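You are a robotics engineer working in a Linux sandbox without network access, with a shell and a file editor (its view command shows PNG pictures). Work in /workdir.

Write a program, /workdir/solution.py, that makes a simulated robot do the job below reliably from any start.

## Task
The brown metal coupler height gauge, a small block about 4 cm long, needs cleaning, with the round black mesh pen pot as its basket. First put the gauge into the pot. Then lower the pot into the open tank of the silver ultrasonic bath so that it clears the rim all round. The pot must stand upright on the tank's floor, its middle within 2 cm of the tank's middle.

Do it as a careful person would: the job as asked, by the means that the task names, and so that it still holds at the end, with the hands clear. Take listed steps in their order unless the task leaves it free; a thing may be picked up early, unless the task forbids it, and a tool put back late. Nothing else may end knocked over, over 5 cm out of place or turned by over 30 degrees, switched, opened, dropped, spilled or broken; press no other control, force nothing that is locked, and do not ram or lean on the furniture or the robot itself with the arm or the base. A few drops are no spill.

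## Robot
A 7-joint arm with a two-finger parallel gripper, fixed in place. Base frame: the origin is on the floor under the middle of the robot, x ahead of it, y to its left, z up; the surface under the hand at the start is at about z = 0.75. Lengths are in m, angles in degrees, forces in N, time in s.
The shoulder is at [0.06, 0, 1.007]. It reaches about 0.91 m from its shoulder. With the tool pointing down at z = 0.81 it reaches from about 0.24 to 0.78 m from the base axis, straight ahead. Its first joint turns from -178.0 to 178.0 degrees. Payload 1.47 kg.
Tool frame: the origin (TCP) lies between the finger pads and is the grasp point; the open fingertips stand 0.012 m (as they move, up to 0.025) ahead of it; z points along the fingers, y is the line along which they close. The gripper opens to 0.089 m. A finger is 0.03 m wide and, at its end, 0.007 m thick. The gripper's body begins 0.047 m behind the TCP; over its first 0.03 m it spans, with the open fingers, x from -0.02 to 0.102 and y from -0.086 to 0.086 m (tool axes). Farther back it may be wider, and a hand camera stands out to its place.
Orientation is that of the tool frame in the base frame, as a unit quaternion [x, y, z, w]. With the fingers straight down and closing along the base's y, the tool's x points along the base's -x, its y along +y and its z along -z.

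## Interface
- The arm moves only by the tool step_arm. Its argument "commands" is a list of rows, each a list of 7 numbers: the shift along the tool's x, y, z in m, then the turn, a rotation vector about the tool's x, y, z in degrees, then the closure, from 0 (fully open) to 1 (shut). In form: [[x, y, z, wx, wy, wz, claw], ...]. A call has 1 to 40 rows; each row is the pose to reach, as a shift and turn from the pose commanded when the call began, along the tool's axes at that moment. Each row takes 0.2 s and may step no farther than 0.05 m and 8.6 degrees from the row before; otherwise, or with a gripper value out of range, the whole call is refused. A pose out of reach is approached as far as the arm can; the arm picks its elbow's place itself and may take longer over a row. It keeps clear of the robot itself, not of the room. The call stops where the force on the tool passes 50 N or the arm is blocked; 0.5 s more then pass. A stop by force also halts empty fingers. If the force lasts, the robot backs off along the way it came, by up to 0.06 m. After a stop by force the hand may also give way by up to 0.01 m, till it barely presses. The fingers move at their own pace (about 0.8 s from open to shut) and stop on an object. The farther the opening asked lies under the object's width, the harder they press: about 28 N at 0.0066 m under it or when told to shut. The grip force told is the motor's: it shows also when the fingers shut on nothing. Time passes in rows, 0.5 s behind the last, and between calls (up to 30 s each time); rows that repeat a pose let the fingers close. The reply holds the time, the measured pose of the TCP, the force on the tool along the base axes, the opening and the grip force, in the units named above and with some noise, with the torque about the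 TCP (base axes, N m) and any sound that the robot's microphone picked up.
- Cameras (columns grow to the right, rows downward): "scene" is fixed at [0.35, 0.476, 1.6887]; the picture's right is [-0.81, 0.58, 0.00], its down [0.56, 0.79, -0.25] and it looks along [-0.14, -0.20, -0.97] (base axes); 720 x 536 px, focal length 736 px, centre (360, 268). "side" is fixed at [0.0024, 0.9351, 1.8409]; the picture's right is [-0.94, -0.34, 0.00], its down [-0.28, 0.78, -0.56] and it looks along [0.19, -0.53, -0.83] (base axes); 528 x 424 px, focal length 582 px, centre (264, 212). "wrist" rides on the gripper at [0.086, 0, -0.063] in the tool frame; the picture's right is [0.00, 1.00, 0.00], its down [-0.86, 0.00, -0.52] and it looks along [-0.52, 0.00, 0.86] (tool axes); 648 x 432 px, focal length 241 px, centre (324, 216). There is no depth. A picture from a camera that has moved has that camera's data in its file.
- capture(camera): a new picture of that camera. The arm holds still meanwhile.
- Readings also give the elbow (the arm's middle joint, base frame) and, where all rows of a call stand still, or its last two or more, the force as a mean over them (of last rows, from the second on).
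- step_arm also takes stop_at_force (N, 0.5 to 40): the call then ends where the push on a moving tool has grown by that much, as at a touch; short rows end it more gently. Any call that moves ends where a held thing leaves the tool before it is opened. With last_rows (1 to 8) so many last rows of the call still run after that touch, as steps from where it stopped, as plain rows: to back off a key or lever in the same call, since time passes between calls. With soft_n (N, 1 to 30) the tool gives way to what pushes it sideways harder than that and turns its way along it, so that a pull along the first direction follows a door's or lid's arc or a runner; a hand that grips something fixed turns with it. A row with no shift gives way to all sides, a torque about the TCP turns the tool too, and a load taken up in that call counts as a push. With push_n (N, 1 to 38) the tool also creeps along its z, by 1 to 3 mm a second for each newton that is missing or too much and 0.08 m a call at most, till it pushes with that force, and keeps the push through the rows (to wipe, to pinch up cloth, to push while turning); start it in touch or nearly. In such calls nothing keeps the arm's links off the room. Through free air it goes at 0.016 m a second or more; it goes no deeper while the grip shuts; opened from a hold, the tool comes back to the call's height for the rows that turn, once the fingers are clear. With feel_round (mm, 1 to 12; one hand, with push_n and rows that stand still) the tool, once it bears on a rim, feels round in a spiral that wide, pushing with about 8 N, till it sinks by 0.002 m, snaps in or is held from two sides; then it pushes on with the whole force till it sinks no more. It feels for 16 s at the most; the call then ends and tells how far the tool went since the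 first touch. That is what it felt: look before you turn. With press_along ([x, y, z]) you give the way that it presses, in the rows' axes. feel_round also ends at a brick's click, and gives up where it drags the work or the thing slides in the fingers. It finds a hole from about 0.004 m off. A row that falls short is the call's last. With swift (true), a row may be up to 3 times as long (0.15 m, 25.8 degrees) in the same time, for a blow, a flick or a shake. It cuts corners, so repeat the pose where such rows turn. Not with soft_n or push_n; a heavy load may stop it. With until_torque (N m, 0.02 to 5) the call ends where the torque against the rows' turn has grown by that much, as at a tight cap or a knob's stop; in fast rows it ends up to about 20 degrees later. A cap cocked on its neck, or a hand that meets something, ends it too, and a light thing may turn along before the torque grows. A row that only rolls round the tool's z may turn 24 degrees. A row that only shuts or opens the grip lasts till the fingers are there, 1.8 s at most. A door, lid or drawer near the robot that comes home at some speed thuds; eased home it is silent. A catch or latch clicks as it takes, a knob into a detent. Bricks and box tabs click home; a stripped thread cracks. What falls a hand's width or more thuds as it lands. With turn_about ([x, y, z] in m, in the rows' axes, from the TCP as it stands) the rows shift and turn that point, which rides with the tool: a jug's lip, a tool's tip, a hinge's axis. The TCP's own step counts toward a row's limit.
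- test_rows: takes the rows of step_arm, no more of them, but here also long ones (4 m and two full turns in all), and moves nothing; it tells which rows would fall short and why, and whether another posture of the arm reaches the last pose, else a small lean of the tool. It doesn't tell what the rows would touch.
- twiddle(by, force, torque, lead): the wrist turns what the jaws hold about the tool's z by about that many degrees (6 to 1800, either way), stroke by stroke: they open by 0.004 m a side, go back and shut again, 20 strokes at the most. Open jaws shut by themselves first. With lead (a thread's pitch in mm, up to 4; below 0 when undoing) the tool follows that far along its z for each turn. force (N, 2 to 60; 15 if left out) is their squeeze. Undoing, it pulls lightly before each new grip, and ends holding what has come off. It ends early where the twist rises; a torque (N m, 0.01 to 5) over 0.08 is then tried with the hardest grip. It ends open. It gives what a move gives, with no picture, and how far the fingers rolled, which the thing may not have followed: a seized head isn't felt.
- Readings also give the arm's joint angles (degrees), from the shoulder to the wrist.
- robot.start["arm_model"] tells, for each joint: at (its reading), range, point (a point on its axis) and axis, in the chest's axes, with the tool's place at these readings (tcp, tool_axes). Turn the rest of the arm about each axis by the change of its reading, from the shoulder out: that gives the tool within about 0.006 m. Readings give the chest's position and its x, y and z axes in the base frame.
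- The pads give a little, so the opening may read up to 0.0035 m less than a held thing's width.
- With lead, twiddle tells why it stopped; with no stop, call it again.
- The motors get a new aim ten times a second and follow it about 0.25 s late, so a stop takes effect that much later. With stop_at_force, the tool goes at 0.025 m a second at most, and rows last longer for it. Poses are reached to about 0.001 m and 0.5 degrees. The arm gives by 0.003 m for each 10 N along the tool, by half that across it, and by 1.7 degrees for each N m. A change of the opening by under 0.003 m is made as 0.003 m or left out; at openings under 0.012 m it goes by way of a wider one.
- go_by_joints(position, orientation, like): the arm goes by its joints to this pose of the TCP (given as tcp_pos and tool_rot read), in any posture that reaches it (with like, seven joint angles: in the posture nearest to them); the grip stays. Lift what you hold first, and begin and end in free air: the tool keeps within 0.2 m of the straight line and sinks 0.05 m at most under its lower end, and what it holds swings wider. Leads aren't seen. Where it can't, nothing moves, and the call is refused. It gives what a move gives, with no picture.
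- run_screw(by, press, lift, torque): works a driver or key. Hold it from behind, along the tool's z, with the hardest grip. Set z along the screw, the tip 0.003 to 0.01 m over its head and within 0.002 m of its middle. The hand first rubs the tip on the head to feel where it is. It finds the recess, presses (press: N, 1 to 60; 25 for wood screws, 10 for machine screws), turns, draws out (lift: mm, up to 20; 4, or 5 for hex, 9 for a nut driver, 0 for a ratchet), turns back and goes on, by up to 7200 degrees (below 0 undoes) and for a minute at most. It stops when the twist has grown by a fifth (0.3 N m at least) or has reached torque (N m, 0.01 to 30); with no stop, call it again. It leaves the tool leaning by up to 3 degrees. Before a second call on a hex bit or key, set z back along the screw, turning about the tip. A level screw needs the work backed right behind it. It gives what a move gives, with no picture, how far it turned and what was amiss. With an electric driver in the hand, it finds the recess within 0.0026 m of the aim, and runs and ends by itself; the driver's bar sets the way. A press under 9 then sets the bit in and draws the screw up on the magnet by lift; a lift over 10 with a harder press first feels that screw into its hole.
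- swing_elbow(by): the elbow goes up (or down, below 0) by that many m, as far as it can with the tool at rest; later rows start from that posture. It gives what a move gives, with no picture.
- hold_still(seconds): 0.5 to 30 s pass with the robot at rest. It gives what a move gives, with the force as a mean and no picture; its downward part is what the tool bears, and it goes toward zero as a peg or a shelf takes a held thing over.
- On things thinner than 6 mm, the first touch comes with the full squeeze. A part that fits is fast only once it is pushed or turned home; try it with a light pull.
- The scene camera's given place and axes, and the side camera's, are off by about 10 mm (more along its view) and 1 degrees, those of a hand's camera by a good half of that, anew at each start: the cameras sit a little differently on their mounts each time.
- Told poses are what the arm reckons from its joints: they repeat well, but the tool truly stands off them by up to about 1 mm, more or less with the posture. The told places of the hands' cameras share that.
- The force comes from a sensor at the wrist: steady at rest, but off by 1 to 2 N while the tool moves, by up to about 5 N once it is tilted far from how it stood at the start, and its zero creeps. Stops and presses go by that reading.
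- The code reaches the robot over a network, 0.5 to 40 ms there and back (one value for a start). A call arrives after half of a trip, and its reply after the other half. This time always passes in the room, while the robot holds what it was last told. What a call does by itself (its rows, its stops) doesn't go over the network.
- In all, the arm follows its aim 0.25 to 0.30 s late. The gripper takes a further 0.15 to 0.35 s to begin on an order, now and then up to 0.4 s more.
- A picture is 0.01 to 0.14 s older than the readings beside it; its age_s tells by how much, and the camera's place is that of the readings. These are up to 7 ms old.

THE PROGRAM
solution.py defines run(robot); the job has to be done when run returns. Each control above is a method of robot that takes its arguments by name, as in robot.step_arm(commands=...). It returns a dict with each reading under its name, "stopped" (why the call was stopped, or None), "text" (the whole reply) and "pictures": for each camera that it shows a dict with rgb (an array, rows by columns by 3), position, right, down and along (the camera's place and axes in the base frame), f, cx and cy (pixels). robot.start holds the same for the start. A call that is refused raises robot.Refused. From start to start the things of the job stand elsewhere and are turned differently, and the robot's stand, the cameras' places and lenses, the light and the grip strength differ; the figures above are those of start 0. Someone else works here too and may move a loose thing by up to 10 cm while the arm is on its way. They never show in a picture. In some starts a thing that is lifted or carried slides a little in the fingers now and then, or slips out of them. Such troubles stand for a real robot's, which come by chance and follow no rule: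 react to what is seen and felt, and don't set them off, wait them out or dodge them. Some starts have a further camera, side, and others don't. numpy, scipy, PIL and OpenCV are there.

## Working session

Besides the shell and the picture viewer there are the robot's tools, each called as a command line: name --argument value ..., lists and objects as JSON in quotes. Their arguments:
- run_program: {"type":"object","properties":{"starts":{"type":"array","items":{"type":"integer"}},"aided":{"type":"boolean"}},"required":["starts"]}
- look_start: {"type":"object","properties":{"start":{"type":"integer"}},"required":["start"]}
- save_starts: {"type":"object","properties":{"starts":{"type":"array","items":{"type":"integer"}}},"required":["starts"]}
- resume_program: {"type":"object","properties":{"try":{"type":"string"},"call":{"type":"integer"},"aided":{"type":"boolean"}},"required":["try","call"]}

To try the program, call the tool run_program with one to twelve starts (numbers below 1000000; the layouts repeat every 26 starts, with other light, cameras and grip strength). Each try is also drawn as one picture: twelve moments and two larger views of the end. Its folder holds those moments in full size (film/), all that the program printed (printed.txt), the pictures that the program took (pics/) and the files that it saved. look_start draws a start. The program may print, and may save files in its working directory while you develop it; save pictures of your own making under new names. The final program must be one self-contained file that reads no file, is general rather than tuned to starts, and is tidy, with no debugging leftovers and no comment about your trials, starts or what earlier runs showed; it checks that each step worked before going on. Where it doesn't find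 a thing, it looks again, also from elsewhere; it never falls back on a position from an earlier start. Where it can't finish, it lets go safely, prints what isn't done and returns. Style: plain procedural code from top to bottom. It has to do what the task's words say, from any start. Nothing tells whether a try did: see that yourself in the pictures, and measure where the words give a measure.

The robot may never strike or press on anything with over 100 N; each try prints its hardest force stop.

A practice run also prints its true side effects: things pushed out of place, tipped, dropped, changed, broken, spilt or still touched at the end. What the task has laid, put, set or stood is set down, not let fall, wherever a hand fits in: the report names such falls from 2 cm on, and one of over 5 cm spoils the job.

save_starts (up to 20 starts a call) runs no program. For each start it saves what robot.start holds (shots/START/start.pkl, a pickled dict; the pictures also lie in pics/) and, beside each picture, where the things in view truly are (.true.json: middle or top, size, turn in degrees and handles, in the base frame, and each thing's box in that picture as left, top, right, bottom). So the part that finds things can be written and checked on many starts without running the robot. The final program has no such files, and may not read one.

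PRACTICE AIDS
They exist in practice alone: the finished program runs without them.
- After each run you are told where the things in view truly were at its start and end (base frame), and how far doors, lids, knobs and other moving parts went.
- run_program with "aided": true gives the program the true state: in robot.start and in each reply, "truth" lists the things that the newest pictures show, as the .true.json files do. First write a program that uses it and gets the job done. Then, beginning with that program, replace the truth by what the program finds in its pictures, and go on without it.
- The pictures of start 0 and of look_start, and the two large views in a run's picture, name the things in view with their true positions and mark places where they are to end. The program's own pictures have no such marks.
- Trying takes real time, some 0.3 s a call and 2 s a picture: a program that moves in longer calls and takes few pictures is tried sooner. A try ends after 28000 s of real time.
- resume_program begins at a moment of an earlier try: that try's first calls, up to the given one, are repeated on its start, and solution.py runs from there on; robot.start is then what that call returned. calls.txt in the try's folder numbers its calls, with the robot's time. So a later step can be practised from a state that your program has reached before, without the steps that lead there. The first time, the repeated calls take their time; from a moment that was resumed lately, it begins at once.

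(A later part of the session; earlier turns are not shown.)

```bash
cd /workdir; ls; ls dev runs; cat dev/a_motion.py
```

```text
cat.py
dev
handview.py
m1.png
m2.png
m3.png
maps.py
mont.py
pics
runs
shots
solution.py
start0
tab.py
dev:
a_motion.py
base.py
collect.py
e1.py
e2.py
e3.py
e4.py
e5.py
e6.py
simplan.py
simplan2.py

runs:
003_start0
004_start0
005_start0
006_start0
007_start14
008_start13
008_start14
009_start3
010_start0
010_start1
010_start11
010_start12
010_start14
010_start23
"""Put the height gauge into the mesh pot, then stand the pot in the tank of the ultrasonic bath.

A pose is an array [x, y, z, yaw, lean_x, lean_y]: the TCP, the hand's turn about the vertical
(0: fingers closing along y, camera on the -x side) and how far the fingers point towards +x and +y.
The bath is (x, y, yaw), its own x running across the tank, away from its front panel.
"""
import cv2
import numpy as np
from scipy.optimize import least_squares
from scipy.spatial.transform import Rotation

TABLE = 0.75
BATH_HALF, TANK_HALF = np.array([0.088, 0.135]), np.array([0.060, 0.107])
BATH_TOP, TANK_FLOOR = TABLE + 0.18, TABLE + 0.06
POT_RADIUS, POT_HEIGHT = 0.040, 0.098
GAUGE_LENGTH, GAUGE_WIDTH = 0.037, 0.022
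SHOULDER, STRETCH = np.array([0.06, 0.0, 1.007]), 0.640
FULL_OPENING = 0.0887

state = {}


# ---------------------------------------------------------------- geometry

def turn2(yaw):
    c, s = np.cos(np.radians(yaw)), np.sin(np.radians(yaw))
    return np.array([[c, -s], [s, c]])


def rotation(pose):
    """The tool's orientation for one pose or an array of poses."""
    yaw, lean_x, lean_y = np.radians(np.asarray(pose)[..., 3:]).T
    zero = np.zeros_like(yaw)
    return (Rotation.from_rotvec(np.stack([lean_y, -lean_x, zero], -1))
            * Rotation.from_rotvec(np.stack([zero, zero, yaw], -1)) * Rotation.from_quat([0, 1, 0, 0]))


def bearing(place):
    return np.degrees(np.arctan2(place[1] - SHOULDER[1], place[0] - SHOULDER[0]))


def make_pose(place, yaw, pitch=0.0, roll=0.0):
    """Pitch leans the fingers away from the camera, roll along their closing line.
    The yaw is wound into the range of the last joint."""
    top = bearing(place)
    return np.array([*place, top - (top - yaw) % 360, *(turn2(yaw) @ [pitch, roll])])


def raised(pose, by):
    return pose + np.array([0, 0, by, 0, 0, 0])


def in_reach(pose):
    axis = rotation(pose).apply([0, 0, 1])
    wrist = pose[:3] - 0.247 * axis - SHOULDER
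    along = wrist @ axis
    return np.hypot(np.linalg.norm(wrist - along * axis) - 0.076, along) <= STRETCH


def wrist_is_free(pose):
    return 20 <= bearing(pose) - pose[3] <= 340


def leaned_into_reach(pose):
    """The pose, with the fingers pointed outwards as far as it takes to reach it."""
    pose = np.array(pose, float)
    for _ in range(60):
        if in_reach(pose):
            break
        pose[4:] += turn2(bearing(pose)) @ [0.5, 0]
    return pose


def link_angle(opening):
    return np.arccos((opening / 2 - 0.009) / 0.055)


def tip_ahead(opening):
    return 0.055 * np.sin(link_angle(opening)) - 0.030


def hand_boxes(opening):
    """The hand as boxes (x0, x1, y0, y1, z0, z1) in the tool frame; the camera's three come last."""
    half, tip = opening / 2, tip_ahead(opening)
    angle = link_angle(opening) - np.radians(27.5)
    knuckle_y, knuckle_z = 0.035 + 0.055 * np.cos(angle), 0.055 * np.sin(angle) - 0.091
    finger = [(-0.016, 0.016, half, half + 0.007, tip - 0.010, tip),
              (-0.016, 0.016, half, half + 0.014, tip - 0.040, tip - 0.010),
              (-0.015, 0.015, half, half + 0.024, tip - 0.072, tip - 0.040),
              (-0.008, 0.008, half + 0.02, half + 0.036, tip - 0.072, tip - 0.050),
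              (-0.008, 0.008, 0.045, knuckle_y, knuckle_z - 0.020, knuckle_z + 0.010)]
    return (finger + [(a, b, -d, -c, e, f) for a, b, c, d, e, f in finger]
            + [(-0.028, 0.028, -0.052, 0.052, -0.080, -0.047), (-0.037, 0.037, -0.050, 0.050, -0.180, -0.080),
               (-0.056, -0.030, -0.018, 0.018, -0.123, -0.083),
               (0.035, 0.080, -0.006, 0.006, -0.125, -0.085), (0.074, 0.101, -0.015, 0.015, -0.098, -0.064),
               (0.101, 0.110, -0.015, 0.015, -0.092, -0.076)])


def box_points(box, spacing):
    """Points on the edges of a box."""
    axes = [np.linspace(a, b, 2 + int((b - a) / spacing)) for a, b in zip(box[::2], box[1::2])]
    grid = np.stack(np.meshgrid(*axes, indexing="ij"), -1).reshape(-1, 3)
    on_face = np.isclose(grid, box[::2]) | np.isclose(grid, box[1::2])
    return grid[on_face.sum(1) >= 2]


def circle(radius, z, count):
    angle = np.arange(count) * 2 * np.pi / count
    return np.stack([radius * np.cos(angle), radius * np.sin(angle), np.full(count, z)], -1)


def hand_points(opening):
    wrist = circle(0.115, -0.21, 24)
    return np.vstack([box_points(box, 0.012) for box in hand_boxes(opening)] + [wrist])


def placed(points, poses):
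    """Tool-frame points in the base frame, for each of the poses."""
    poses = np.atleast_2d(poses)
    return points @ rotation(poses).as_matrix().transpose(0, 2, 1) + poses[:, None, :3]


def outside_rectangle(local, half):
    over = np.abs(local) - half
    return np.linalg.norm(np.maximum(over, 0), axis=-1) + np.minimum(over.max(-1), 0)


def outside_prism(beside, above):
    return np.hypot(np.maximum(beside, 0), np.maximum(above, 0)) + np.minimum(np.maximum(beside, above), 0)


def in_bath_frame(xy):
    return (np.asarray(xy) - state["bath"][:2]) @ turn2(state["bath"][2])


def clearance(points, with_pot=True):
    """The least distance from each set of points to the bath, its controls, the bottle and the pot."""
    xy, z, bath = points[..., :2], points[..., 2], state["bath"]
    local = in_bath_frame(xy)
    wall = np.maximum(outside_rectangle(local, BATH_HALF), -outside_rectangle(local, TANK_HALF))
    gap = outside_prism(wall, z - BATH_TOP)
    posts = [(bath[:2] + turn2(bath[2]) @ [-0.094, -0.034], 0.014, TABLE + 0.045),
             (bath[:2] + turn2(bath[2]) @ [-0.086, -0.095], 0.008, TABLE + 0.035)]
    if state.get("bottle") is not None:
        posts += [(state["bottle"], 0.042, TABLE + 0.15), (state["bottle"], 0.030, TABLE + 0.215)]
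    if with_pot and state.get("pot") is not None:
        posts.append((state["pot"][:2], POT_RADIUS, state["pot"][2] + POT_HEIGHT))
    for middle, radius, top in posts:
        gap = np.minimum(gap, outside_prism(np.linalg.norm(xy - middle, axis=-1) - radius, z - top))
    return gap.min(-1)


# ---------------------------------------------------------------- moving

def note(reading):
    """Keep the newest readings, and the pose that they tell."""
    measured = Rotation.from_quat(reading["tool_rot"])
    axis = measured.apply([0, 0, 1])
    lean = axis[:2] / max(np.linalg.norm(axis[:2]), 1e-9) * np.degrees(np.arccos(np.clip(-axis[2], -1, 1)))
    pose = np.array([*reading["tcp_pos"], 0, *lean])
    yaw = np.degrees((rotation(pose).inv() * measured).as_rotvec()[2]) * -1
    by_joint = bearing(pose) - 180 - reading["joint angles"][6]
    pose[3] = by_joint + (yaw - by_joint + 180) % 360 - 180
    state.update(pose=pose, opening=reading["gripper_width"], stopped=reading["stopped"])


def line(start, goal, step):
    change = np.abs(goal - start)
    count = int(max(np.linalg.norm(change[:3]) / step, (change[3] + np.linalg.norm(change[4:])) / 6)) + 1
    return [leaned_into_reach(start + (goal - start) * k / count) for k in range(1, count + 1)]


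def follow(poses, **options):
    """Go through the poses; False if a touch, a block or a lost load ended the move."""
    for first in range(0, len(poses), 24):
        part = np.array(poses[first:first + 24])
        back = rotation(state["pose"]).inv()
        rows = np.column_stack([back.apply(part[:, :3] - state["pose"][:3]),
                                np.degrees((back * rotation(part)).as_rotvec()), np.full(len(part), state["claw"])])
        note(state["robot"].step_arm(commands=np.vstack([rows, rows[-1]]).tolist(), **options))
        if state["stopped"]:
            return False
    return True


def move(goal, step=0.03):
    return follow(line(state["pose"], goal, step))


def feel_towards(goal, force=3.0):
    """Creep to the goal; False if something was touched on the way."""
    return follow(line(state["pose"], goal, 0.004), stop_at_force=force)


def set_fingers(opening):
    state["claw"] = float(np.clip(1 - opening / FULL_OPENING, 0, 1))
    note(state["robot"].step_arm(commands=[[0, 0, 0, 0, 0, 0, state["claw"]]] * 2))


def travel(goal, load=None, step=0.035, lowest=0.0, margin=0.02):
    """Go up, across at the lowest height at which hand and load are clear, and down to the goal."""
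    start, points = state["pose"], hand_points(state["opening"])
    if load is not None:
        points = np.vstack([points, load])
    height = max(start[2], goal[2], lowest)
    while True:
        up, over = raised(start, height - start[2]), raised(goal, height - goal[2])
        across = line(up, over, step)
        if height > 1.07 or clearance(placed(points, line(up, over, 0.012))).min() >= margin:
            return follow(line(start, up, step) + across + line(over, goal, step))
        height += 0.01


# ---------------------------------------------------------------- choosing grips

def best_pose(options, opening, low_around=None, with_pot=True):
    """Of (pose, cost) options the cheapest, counting lack of room as cost; with its clearance."""
    options = [(pose, cost) for pose, cost in options if wrist_is_free(pose) and in_reach(pose)]
    if not options:
        return None, -1.0
    poses, costs = np.array([pose for pose, _ in options]), np.array([cost for _, cost in options])
    points = placed(hand_points(opening), poses)
    room = clearance(points, with_pot)
    if low_around is not None:
        away = np.linalg.norm(points[..., :2] - low_around[:2], axis=-1)
        over_clutter = outside_prism(0.06 - away, points[..., 2] - TABLE - 0.058).min(-1)
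        costs = costs + 300 * np.maximum(-over_clutter, 0)
        room = np.minimum(room, over_clutter + 0.022)
    costs = (costs + 150 * np.maximum(0.016 - room, 0) + 1500 * np.maximum(0.009 - room, 0)
             + np.abs(poses[:, 3] - state["pose"][3]) / 400)
    best = np.argmin(costs)
    return poses[best], room[best]


def pose_at_gauge(gauge, yaw, pitch, roll, opening, height):
    """The pose that puts the pads beside the gauge, with their lowest corner at that height."""
    pose = make_pose([gauge[0], gauge[1], 0], yaw, pitch, roll)
    turn = rotation(pose)
    tips = turn.apply([0, 0, tip_ahead(opening)])
    dip = 0.016 * np.sin(np.radians(abs(pitch))) + 0.008 * np.sin(np.radians(abs(roll)))
    pose[:2] += turn2(yaw) @ [0.014 * np.sin(np.radians(pitch)), 0] - tips[:2]
    pose[2] = TABLE + height + dip - tips[2]
    return pose


def narrow_grip(gauge):
    """A grip across the gauge's column, above its foot: the hand then fits deep into the pot."""
    options = [(pose_at_gauge(gauge, gauge[2] + flip + off, pitch, roll, 0.034, 0.005),
                abs(off) / 10 + abs(pitch) / 12 + abs(roll) / 6)
               for flip in (0, 180) for off in (0, -8, 8, -16, 16)
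               for pitch in (0, -6, 6, -12, 12, -18, 18) for roll in (0, -5, 5, -10, 10)]
    return best_pose(options, 0.034, gauge)


def fetching_grip(gauge):
    """A grip from any side, to take the gauge out of a corner."""
    options = [(pose_at_gauge(gauge, gauge[2] + off, pitch, 0, 0.052, 0.002),
                abs(np.sin(np.radians(2 * off))) / 2 + abs(pitch) / 20)
               for off in range(0, 360, 6) for pitch in range(-30, 31, 5)]
    return best_pose(options, 0.052, gauge)
```

```bash
cd /workdir; cat dev/collect.py; cat tab.py; cat cat.py
```

```text
import pickle
TR={}; LOG=[]
def snap(tag,cam='wrist'):
    r=state['robot'].capture(camera=cam)
    for t in r['truth']: TR[t['name']]=t
    p=dict(r['pictures'][cam]); rgb=p.pop('rgb')
    p.update(tag=tag,png=cv2.imencode('.png',rgb)[1],pose=state['pose'].copy(),opening=state['opening'],truth={k:dict(v) for k,v in TR.items()},seen=[t['name'] for t in r['truth']],cam=cam)
    LOG.append(p); pickle.dump(LOG,open('log.pkl','wb'))
    b=TR.get('bath'); 
    if b: state['bath']=np.array([*b['top'][:2],b['yaw']+90])
    t=TR.get('pen pot')
    if t: state['pot']=np.array([*t['centre'][:2],t['foot_top_z'][0]])
    t=TR.get('wash bottle')
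    if t: state['bottle']=np.array(t['centre'][:2])-[0.014,0]
    t=TR.get('brown height gauge')
    if t: state['gauge']=np.array([*t['centre'][:2],t['yaw']])
def say(tag):
    g=TR['brown height gauge']; p=TR['pen pot']
    print(tag,np.round(state['pose'],3).tolist(),state['opening'],(state['stopped'] or '')[:50],'| g',g['centre'],g['yaw'],g['tilt'],'p',p['centre'],p['tilt'])
SURVEY=[((0.26,0.42,1.10),0,0),((0.30,0.46,1.10),35,-10),((0.37,0.42,1.12),0,-18),((0.31,0.50,1.10),-60,0),((0.32,0.46,1.12),-110,-10),((0.27,0.44,1.10),-170,0)]
def pot_grip():
    pot=state['pot']
    return best_pose([(make_pose([pot[0],pot[1],pot[2]+POT_HEIGHT-0.013],yaw,pitch),abs(pitch)/10+abs(yaw-state['bath'][2])/400) for yaw in range(-180,180,10) for pitch in (0,-8,8,16,-16)],FULL_OPENING,with_pot=False)
def run(robot):
    state.update(robot=robot,claw=0.0); note(robot.start)
    for t in robot.start['truth']: TR[t['name']]=t
    move(raised(state['pose'],max(0,1.08-state['pose'][2]))); set_fingers(0.034)
    for k,(p,y,pi) in enumerate(SURVEY):
        move(make_pose(p,y,pi),0.04); snap('survey')
    for attempt in range(6):
        G=state['gauge'].copy(); pose,room=narrow_grip(G); op=0.034
        if room<0.008: pose,room=fetching_grip(G); op=0.052
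        print('grip',op,room)
        set_fingers(op)
        travel(raised(pose,0.11)); snap('g110'); say('g110')
        if np.linalg.norm(state['gauge'][:2]-G[:2])>0.003: continue
        move(raised(pose,0.045)); snap('g45'); say('g45')
        if np.linalg.norm(state['gauge'][:2]-G[:2])>0.003: continue
        ok=feel_towards(pose); say('down')
        set_fingers(0); say('shut')
        move(raised(pose,0.02),0.01); snap('held'); say('held')
        if state['opening']<0.004: set_fingers(0.034); move(raised(pose,0.11)); snap('lost'); continue
        if op>0.04:
            spot=pose.copy(); spot[:2]=(0.28,0.63) if G[0]>0.3 else (0.275,0.66)
            travel(raised(spot,0.02),step=0.015,margin=0.003); feel_towards(spot); set_fingers(op); move(raised(spot,0.11)); snap('moved'); say('moved'); continue
        pot=state['pot']
        w=state['opening']
        pose,room=best_pose([(make_pose([pot[0],pot[1],pot[2]+0.065+(w+0.007)/2],yaw,pitch),abs(pitch)/5) for yaw in range(-180,180,10) for pitch in (0,-8,8)],w+0.007,with_pot=False)
        ok=travel(raised(pose,0.07),step=0.02); snap('overpot'); say('overpot')
        if not ok: set_fingers(0.034); move(raised(state['pose'],0.1)); snap('lost'); say('lost'); continue
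        pose[:2]=state['pot'][:2]; travel(raised(pose,0.06),step=0.02)
        feel_towards(pose); say('in'); set_fingers(w+0.007); move(raised(pose,0.12),0.02); 
        break
    for attempt in range(4):
        pose,room=pot_grip(); set_fingers(FULL_OPENING)
        pot=state['pot'].copy()
        look=make_pose([pot[0],pot[1],1.0],pose[3],-15); look[:3]+=np.array([pot[0],pot[1],1.03])-placed(np.array([[0.086,0,-0.063]]),look)[0,0]
        travel(look); snap('potview'); say('potview')
        travel(raised(pose,0.06)); snap('p60'); say('p60')
        if np.linalg.norm(state['pot'][:2]-pot[:2])>0.002: continue
        feel_towards(pose); say('round'); set_fingers(0); say('shut')
        if state['opening']<0.07: set_fingers(FULL_OPENING); move(raised(pose,0.1)); snap('lost'); continue
        b=state['bath']; pitch=(pose[4:]@turn2(pose[3]))[0]
        goal=make_pose([b[0],b[1],pose[2]+0.06],b[2],pitch)
        ok=move(raised(pose,0.2),0.015) and move(raised(goal,0.14),0.015); snap('overbath'); say('overbath')
        if not ok:
            set_fingers(0.034); move(raised(state['pose'],max(0,1.08-state['pose'][2]))); say('lost')
            for k,(p,y,pi) in enumerate(SURVEY[:4]):
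                move(make_pose(p,y,pi),0.04); snap('lostpot')
            say('lostpot'); return
        b=state['bath']; goal=make_pose([b[0],b[1],pose[2]+0.06],b[2],pitch); move(raised(goal,0.14),0.015)
        move(raised(goal,0.03),0.012); say('lower'); feel_towards(raised(goal,-0.01)); say('down'); set_fingers(FULL_OPENING)
        move(raised(state['pose'],0.1),0.015); snap('above')
        look=make_pose([b[0],b[1],1.0],pose[3],-10); look[:3]+=np.array([b[0]-0.015,b[1],1.09])-placed(np.array([[0.086,0,-0.063]]),look)[0,0]
        move(leaned_into_reach(look)); snap('final'); say('final')
        break
import pickle, json, glob, numpy as np
def truth(s):
    T={}
    for f in sorted(glob.glob(f'shots/{s}/pics/*.true.json')):
        for t in json.load(open(f))['things']:
            T.setdefault(t['name'],t)
    return T
if __name__=='__main__':
  names=set()
  for s in range(40):
    d=pickle.load(open(f'shots/{s}/start.pkl','rb'))
    T=truth(s); names|=set(T)
    g=T.get('brown height gauge');p=T.get('pen pot');b=T.get('bath');u=T.get('ultrasonic bath')
    print(s,'tcp',d['tcp_pos'],d['tool_rot'],list(d['pictures']),'chest',d['chest position'],d['chest axes'][0])
    print('   g',g and (g['centre'],g['size'],g['yaw'],g['tilt']),'p',p and (p['centre'],p['size']),'b',b and (b['top'],b['size'],b['yaw']),u and (u['size'],u['foot_top_z']))
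  print(names)
import sys, cv2, numpy as np
out=sys.argv[1]; n=int(sys.argv[2]); sc=float(sys.argv[3])
ims=[cv2.imread(f) for f in sys.argv[4:]]
h=max(i.shape[0] for i in ims); w=max(i.shape[1] for i in ims)
ims=[cv2.copyMakeBorder(i,0,h-i.shape[0],0,w-i.shape[1],0) for i in ims]
for i,f in zip(ims,sys.argv[4:]): cv2.putText(i,f[-34:],(3,14),0,0.5,(0,255,0),1)
while len(ims)%n: ims.append(np.zeros_like(ims[0]))
m=np.vstack([np.hstack(ims[i:i+n]) for i in range(0,len(ims),n)])
cv2.imwrite(out,cv2.resize(m,None,fx=sc,fy=sc,interpolation=cv2.INTER_CUBIC if sc>1 else cv2.INTER_AREA))
```

```bash
cd /workdir; cat > dev/logs.py <<'EOF'
import pickle, cv2, numpy as np, glob
def load(run):
    L=pickle.load(open(f'/workdir/runs/{run}/log.pkl','rb'))
    for p in L:
        p['rgb']=cv2.imdecode(p['png'],1)
    return L
def montage(ims,n,out,sc=1.0,labels=None):
    ims=[i.copy() if i.ndim==3 else np.dstack([i]*3) for i in ims]
    h=max(i.shape[0] for i in ims); w=max(i.shape[1] for i in ims)
    ims=[cv2.copyMakeBorder(i,0,h-i.shape[0],0,w-i.shape[1],0) for i in ims]
    if labels:
        for i,l in zip(ims,labels): cv2.putText(i,str(l),(3,14),0,0.5,(0,255,0),1)
    while len(ims)%n: ims.append(np.zeros_like(ims[0]))
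    m=np.vstack([np.hstack(ims[i:i+n]) for i in range(0,len(ims),n)])
    cv2.imwrite(out,cv2.resize(m,None,fx=sc,fy=sc,interpolation=cv2.INTER_CUBIC if sc>1 else cv2.INTER_AREA)[...,::-1])
EOF
python -c "
import sys; sys.path.insert(0,'dev')
from logs import *
L=load('010_start1')
print([p['tag'] for p in L])
montage([p['rgb'] for p in L[:6]],3,'m1.png',1.0,[p['tag'] for p in L])
montage([p['rgb'] for p in L[6:]],3,'m2.png',1.0,[p['tag'] for p in L[6:]])
print({k:v for k,v in L[0].items() if k not in ('png','rgb','truth')})
for k,v in L[0]['truth'].items(): print(k,v)
"
```

```text
['survey', 'survey', 'survey', 'survey', 'survey', 'survey', 'g110', 'g45', 'held', 'overpot', 'potview', 'p60', 'overbath', 'above', 'final']
{'position': array([0.1734, 0.42  , 1.1634]), 'right': array([-6.0e-04,  1.0e+00,  1.1e-03]), 'down': array([ 0.8563, -0.    ,  0.5165]), 'along': array([ 0.5165,  0.0013, -0.8563]), 'f': 240.9, 'cx': 324.0, 'cy': 216.0, 'age_s': 0.04, 'tag': 'survey', 'pose': array([ 0.2601    ,  0.4204    ,  1.1001    ,  0.        , -0.11459148,
        0.11459148]), 'opening': 0.034, 'seen': ['brown height gauge', 'pen pot', 'bath', 'ultrasonic bath timer knob', 'ultrasonic bath', 'flat wagon', 'ultrasonic bath power button', 'goods van', 'wheelset', 'wheelset', 'wheelset', 'wash bottle'], 'cam': 'wrist'}
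brown height gauge {'name': 'brown height gauge', 'centre': [0.308, 0.388, 0.756], 'size': [0.037, 0.022, 0.013], 'yaw': -48.0, 'tilt': 0, 'foot_top_z': [0.75, 0.763]}
pen pot {'name': 'pen pot', 'centre': [0.26, 0.53, 0.799], 'size': [0.08, 0.08, 0.098], 'yaw': -57.0, 'tilt': 0, 'foot_top_z': [0.75, 0.848]}
bath {'name': 'bath', 'top': [0.447, 0.465, 0.81], 'size': [0.214, 0.12], 'yaw': -90.0}
flat wagon {'name': 'flat wagon', 'centre': [0.16, 0.42, 0.772], 'size': [0.101, 0.032, 0.012], 'yaw': -90.0, 'tilt': 0, 'foot_top_z': [0.766, 0.778]}
goods van {'name': 'goods van', 'centre': [0.16, 0.57, 0.787], 'size': [0.101, 0.034, 0.041], 'yaw': -90.0, 'tilt': 0, 'foot_top_z': [0.766, 0.807]}
wheelset {'name': 'wheelset', 'centre': [0.086, 0.542, 0.768], 'size': [0.012, 0.024, 0.013], 'yaw': -86.0, 'tilt': 0, 'foot_top_z': [0.762, 0.774]}
ultrasonic bath timer knob {'name': 'ultrasonic bath timer knob', 'centre': [0.351, 0.431, 0.782], 'handles': [[0.349, 0.431, 0.782]], 'moves': 'turns', 'axis': [1.0, 0.0, 0.0], 'pivot': [0.359, 0.431, 0.782], 'now': 0.0, 'shut_open': [0.0, 270.0]}
ultrasonic bath power button {'name': 'ultrasonic bath power button', 'centre': [0.357, 0.37, 0.776], 'handles': [[0.355, 0.37, 0.776]], 'moves': 'slides', 'axis': [1.0, 0.0, 0.0], 'now': -0.0, 'shut_open': [0.0, 0.002]}
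ultrasonic bath {'name': 'ultrasonic bath', 'centre': [0.447, 0.465, 0.84], 'size': [0.27, 0.176, 0.18], 'yaw': -90.0, 'tilt': 0, 'foot_top_z': [0.75, 0.93]}
open wagon {'name': 'open wagon', 'centre': [0.01, 0.68, 0.785], 'size': [0.101, 0.032, 0.025], 'yaw': -90.0, 'tilt': 0, 'foot_top_z': [0.773, 0.797]}
direction slider {'name': 'direction slider', 'centre': [0.101, 0.76, 0.815], 'handles': [[0.101, 0.76, 0.816]], 'moves': 'slides', 'axis': [0.0, -1.0, 0.0], 'now': 0.018, 'shut_open': [0.0, 0.018]}
throttle power key {'name': 'throttle power key', 'centre': [0.141, 0.77, 0.81], 'handles': [[0.141, 0.77, 0.811]], 'moves': 'slides', 'axis': [0.0, 0.0, -1.0], 'now': -0.0, 'shut_open': [0.0, 0.002]}
wash bottle {'name': 'wash bottle', 'centre': [0.479, 0.655, 0.855], 'size': [0.103, 0.074, 0.209], 'yaw': 180.0, 'tilt': 0, 'foot_top_z': [0.75, 0.959]}
```

View /workdir/m1.png

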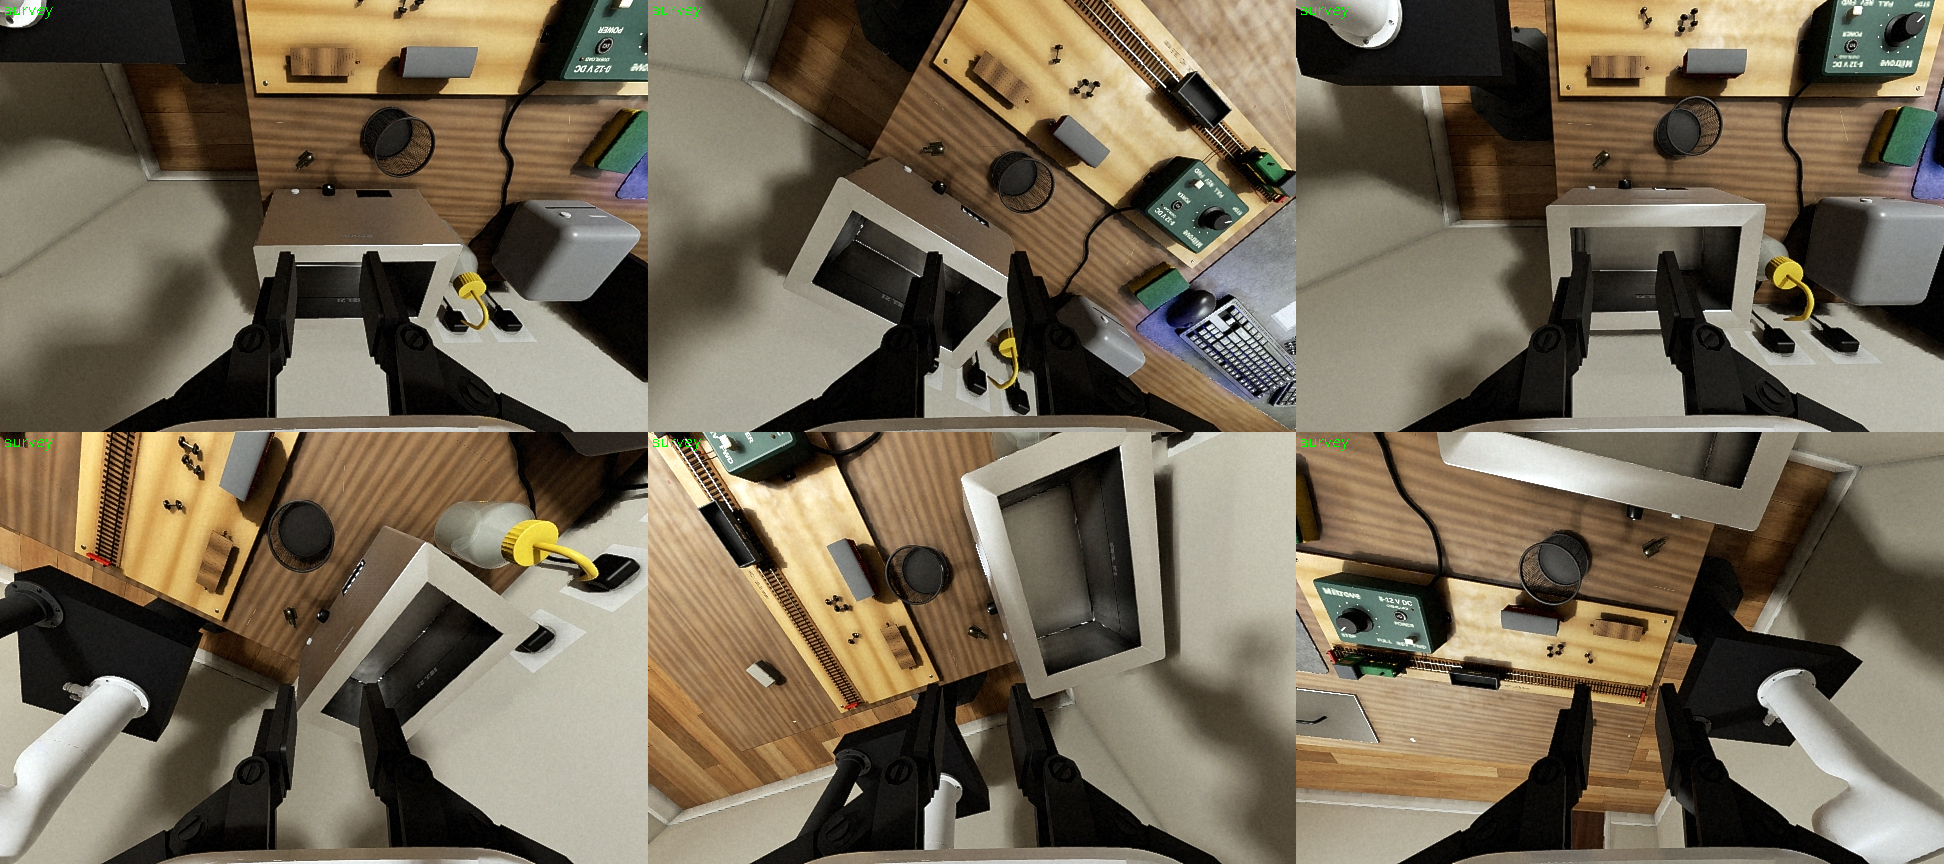

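View /workdir/m2.png

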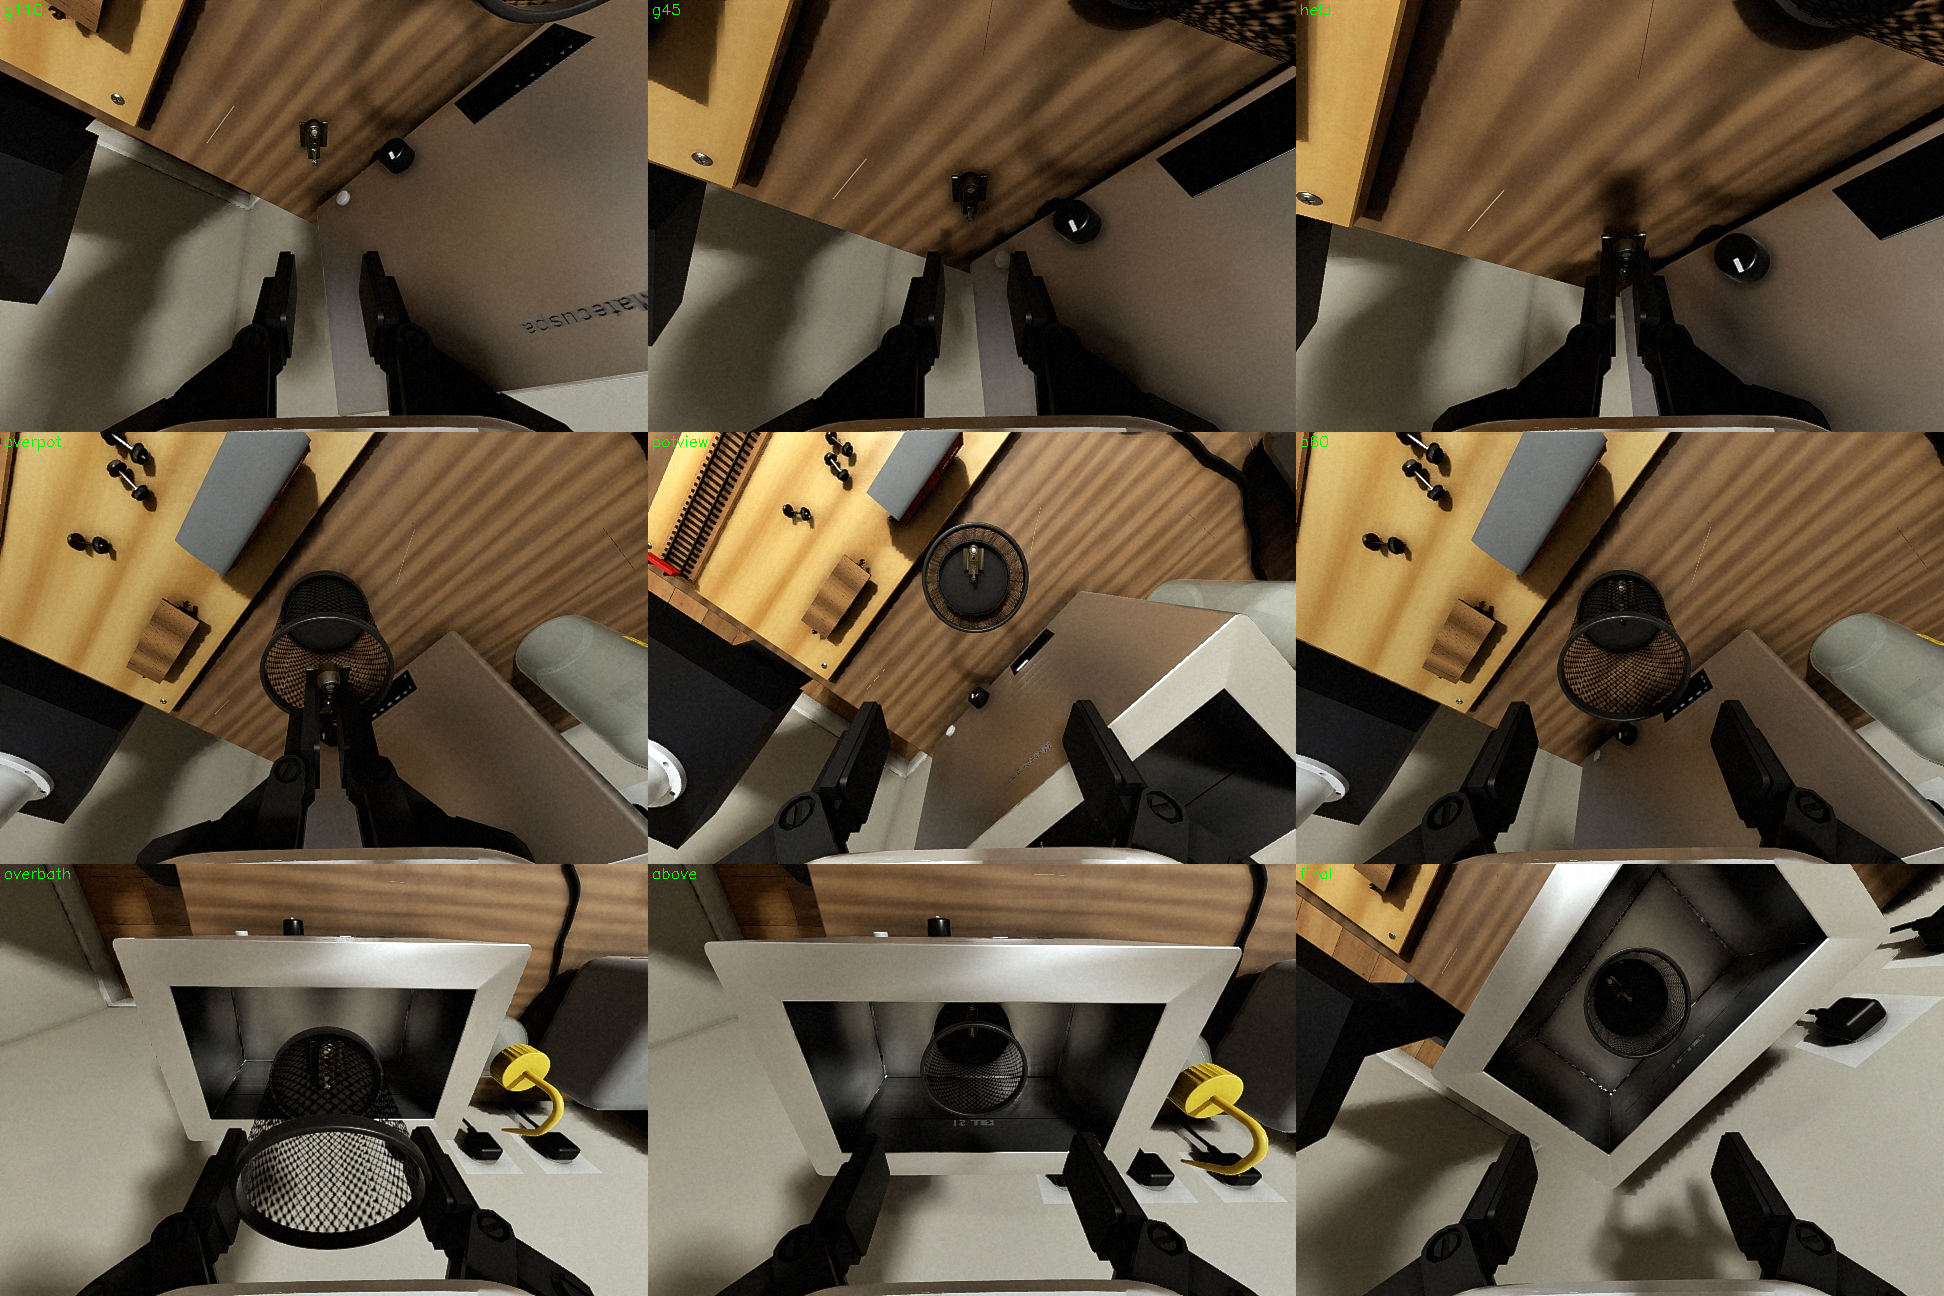

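```bash
cd /workdir; python -c "
import sys; sys.path.insert(0,'dev')
from logs import *
ims=[];lab=[]
for s in (0,11,12,14,23):
    L=load(f'010_start{s}')
    print(s,[p['tag'] for p in L[6:]])
    for i in (0,2,4):
        ims.append(L[i]['rgb']); lab.append(f'{s} {i}')
montage(ims,3,'m1.png',0.9,lab)
ims=[];lab=[]
for s in (0,11,12,14,23):
    L=load(f'010_start{s}')
    for t in ('g110','g45','p60','final'):
        q=[p for p in L if p['tag']==t]
        ims.append(q[-1]['rgb'] if q else L[-1]['rgb']); lab.append(f'{s} {t}')
montage(ims,4,'m2.png',0.75,lab)
"
```

```text
0 ['g110', 'g45', 'held', 'overpot', 'potview', 'p60', 'overbath', 'above', 'final']
11 ['g110', 'g45', 'held', 'moved', 'g110', 'g45', 'held', 'overpot', 'lost', 'g110', 'g45', 'held', 'overpot', 'potview', 'p60', 'overbath', 'above', 'final']
12 ['g110', 'g45', 'held', 'overpot', 'potview', 'p60', 'overbath', 'above', 'final']
14 ['g110', 'g45', 'held', 'overpot', 'potview', 'p60', 'overbath', 'lostpot', 'lostpot', 'lostpot', 'lostpot']
23 ['g110', 'g45', 'g110', 'g110', 'g45', 'held', 'overpot', 'potview', 'p60', 'overbath', 'above', 'final']
```

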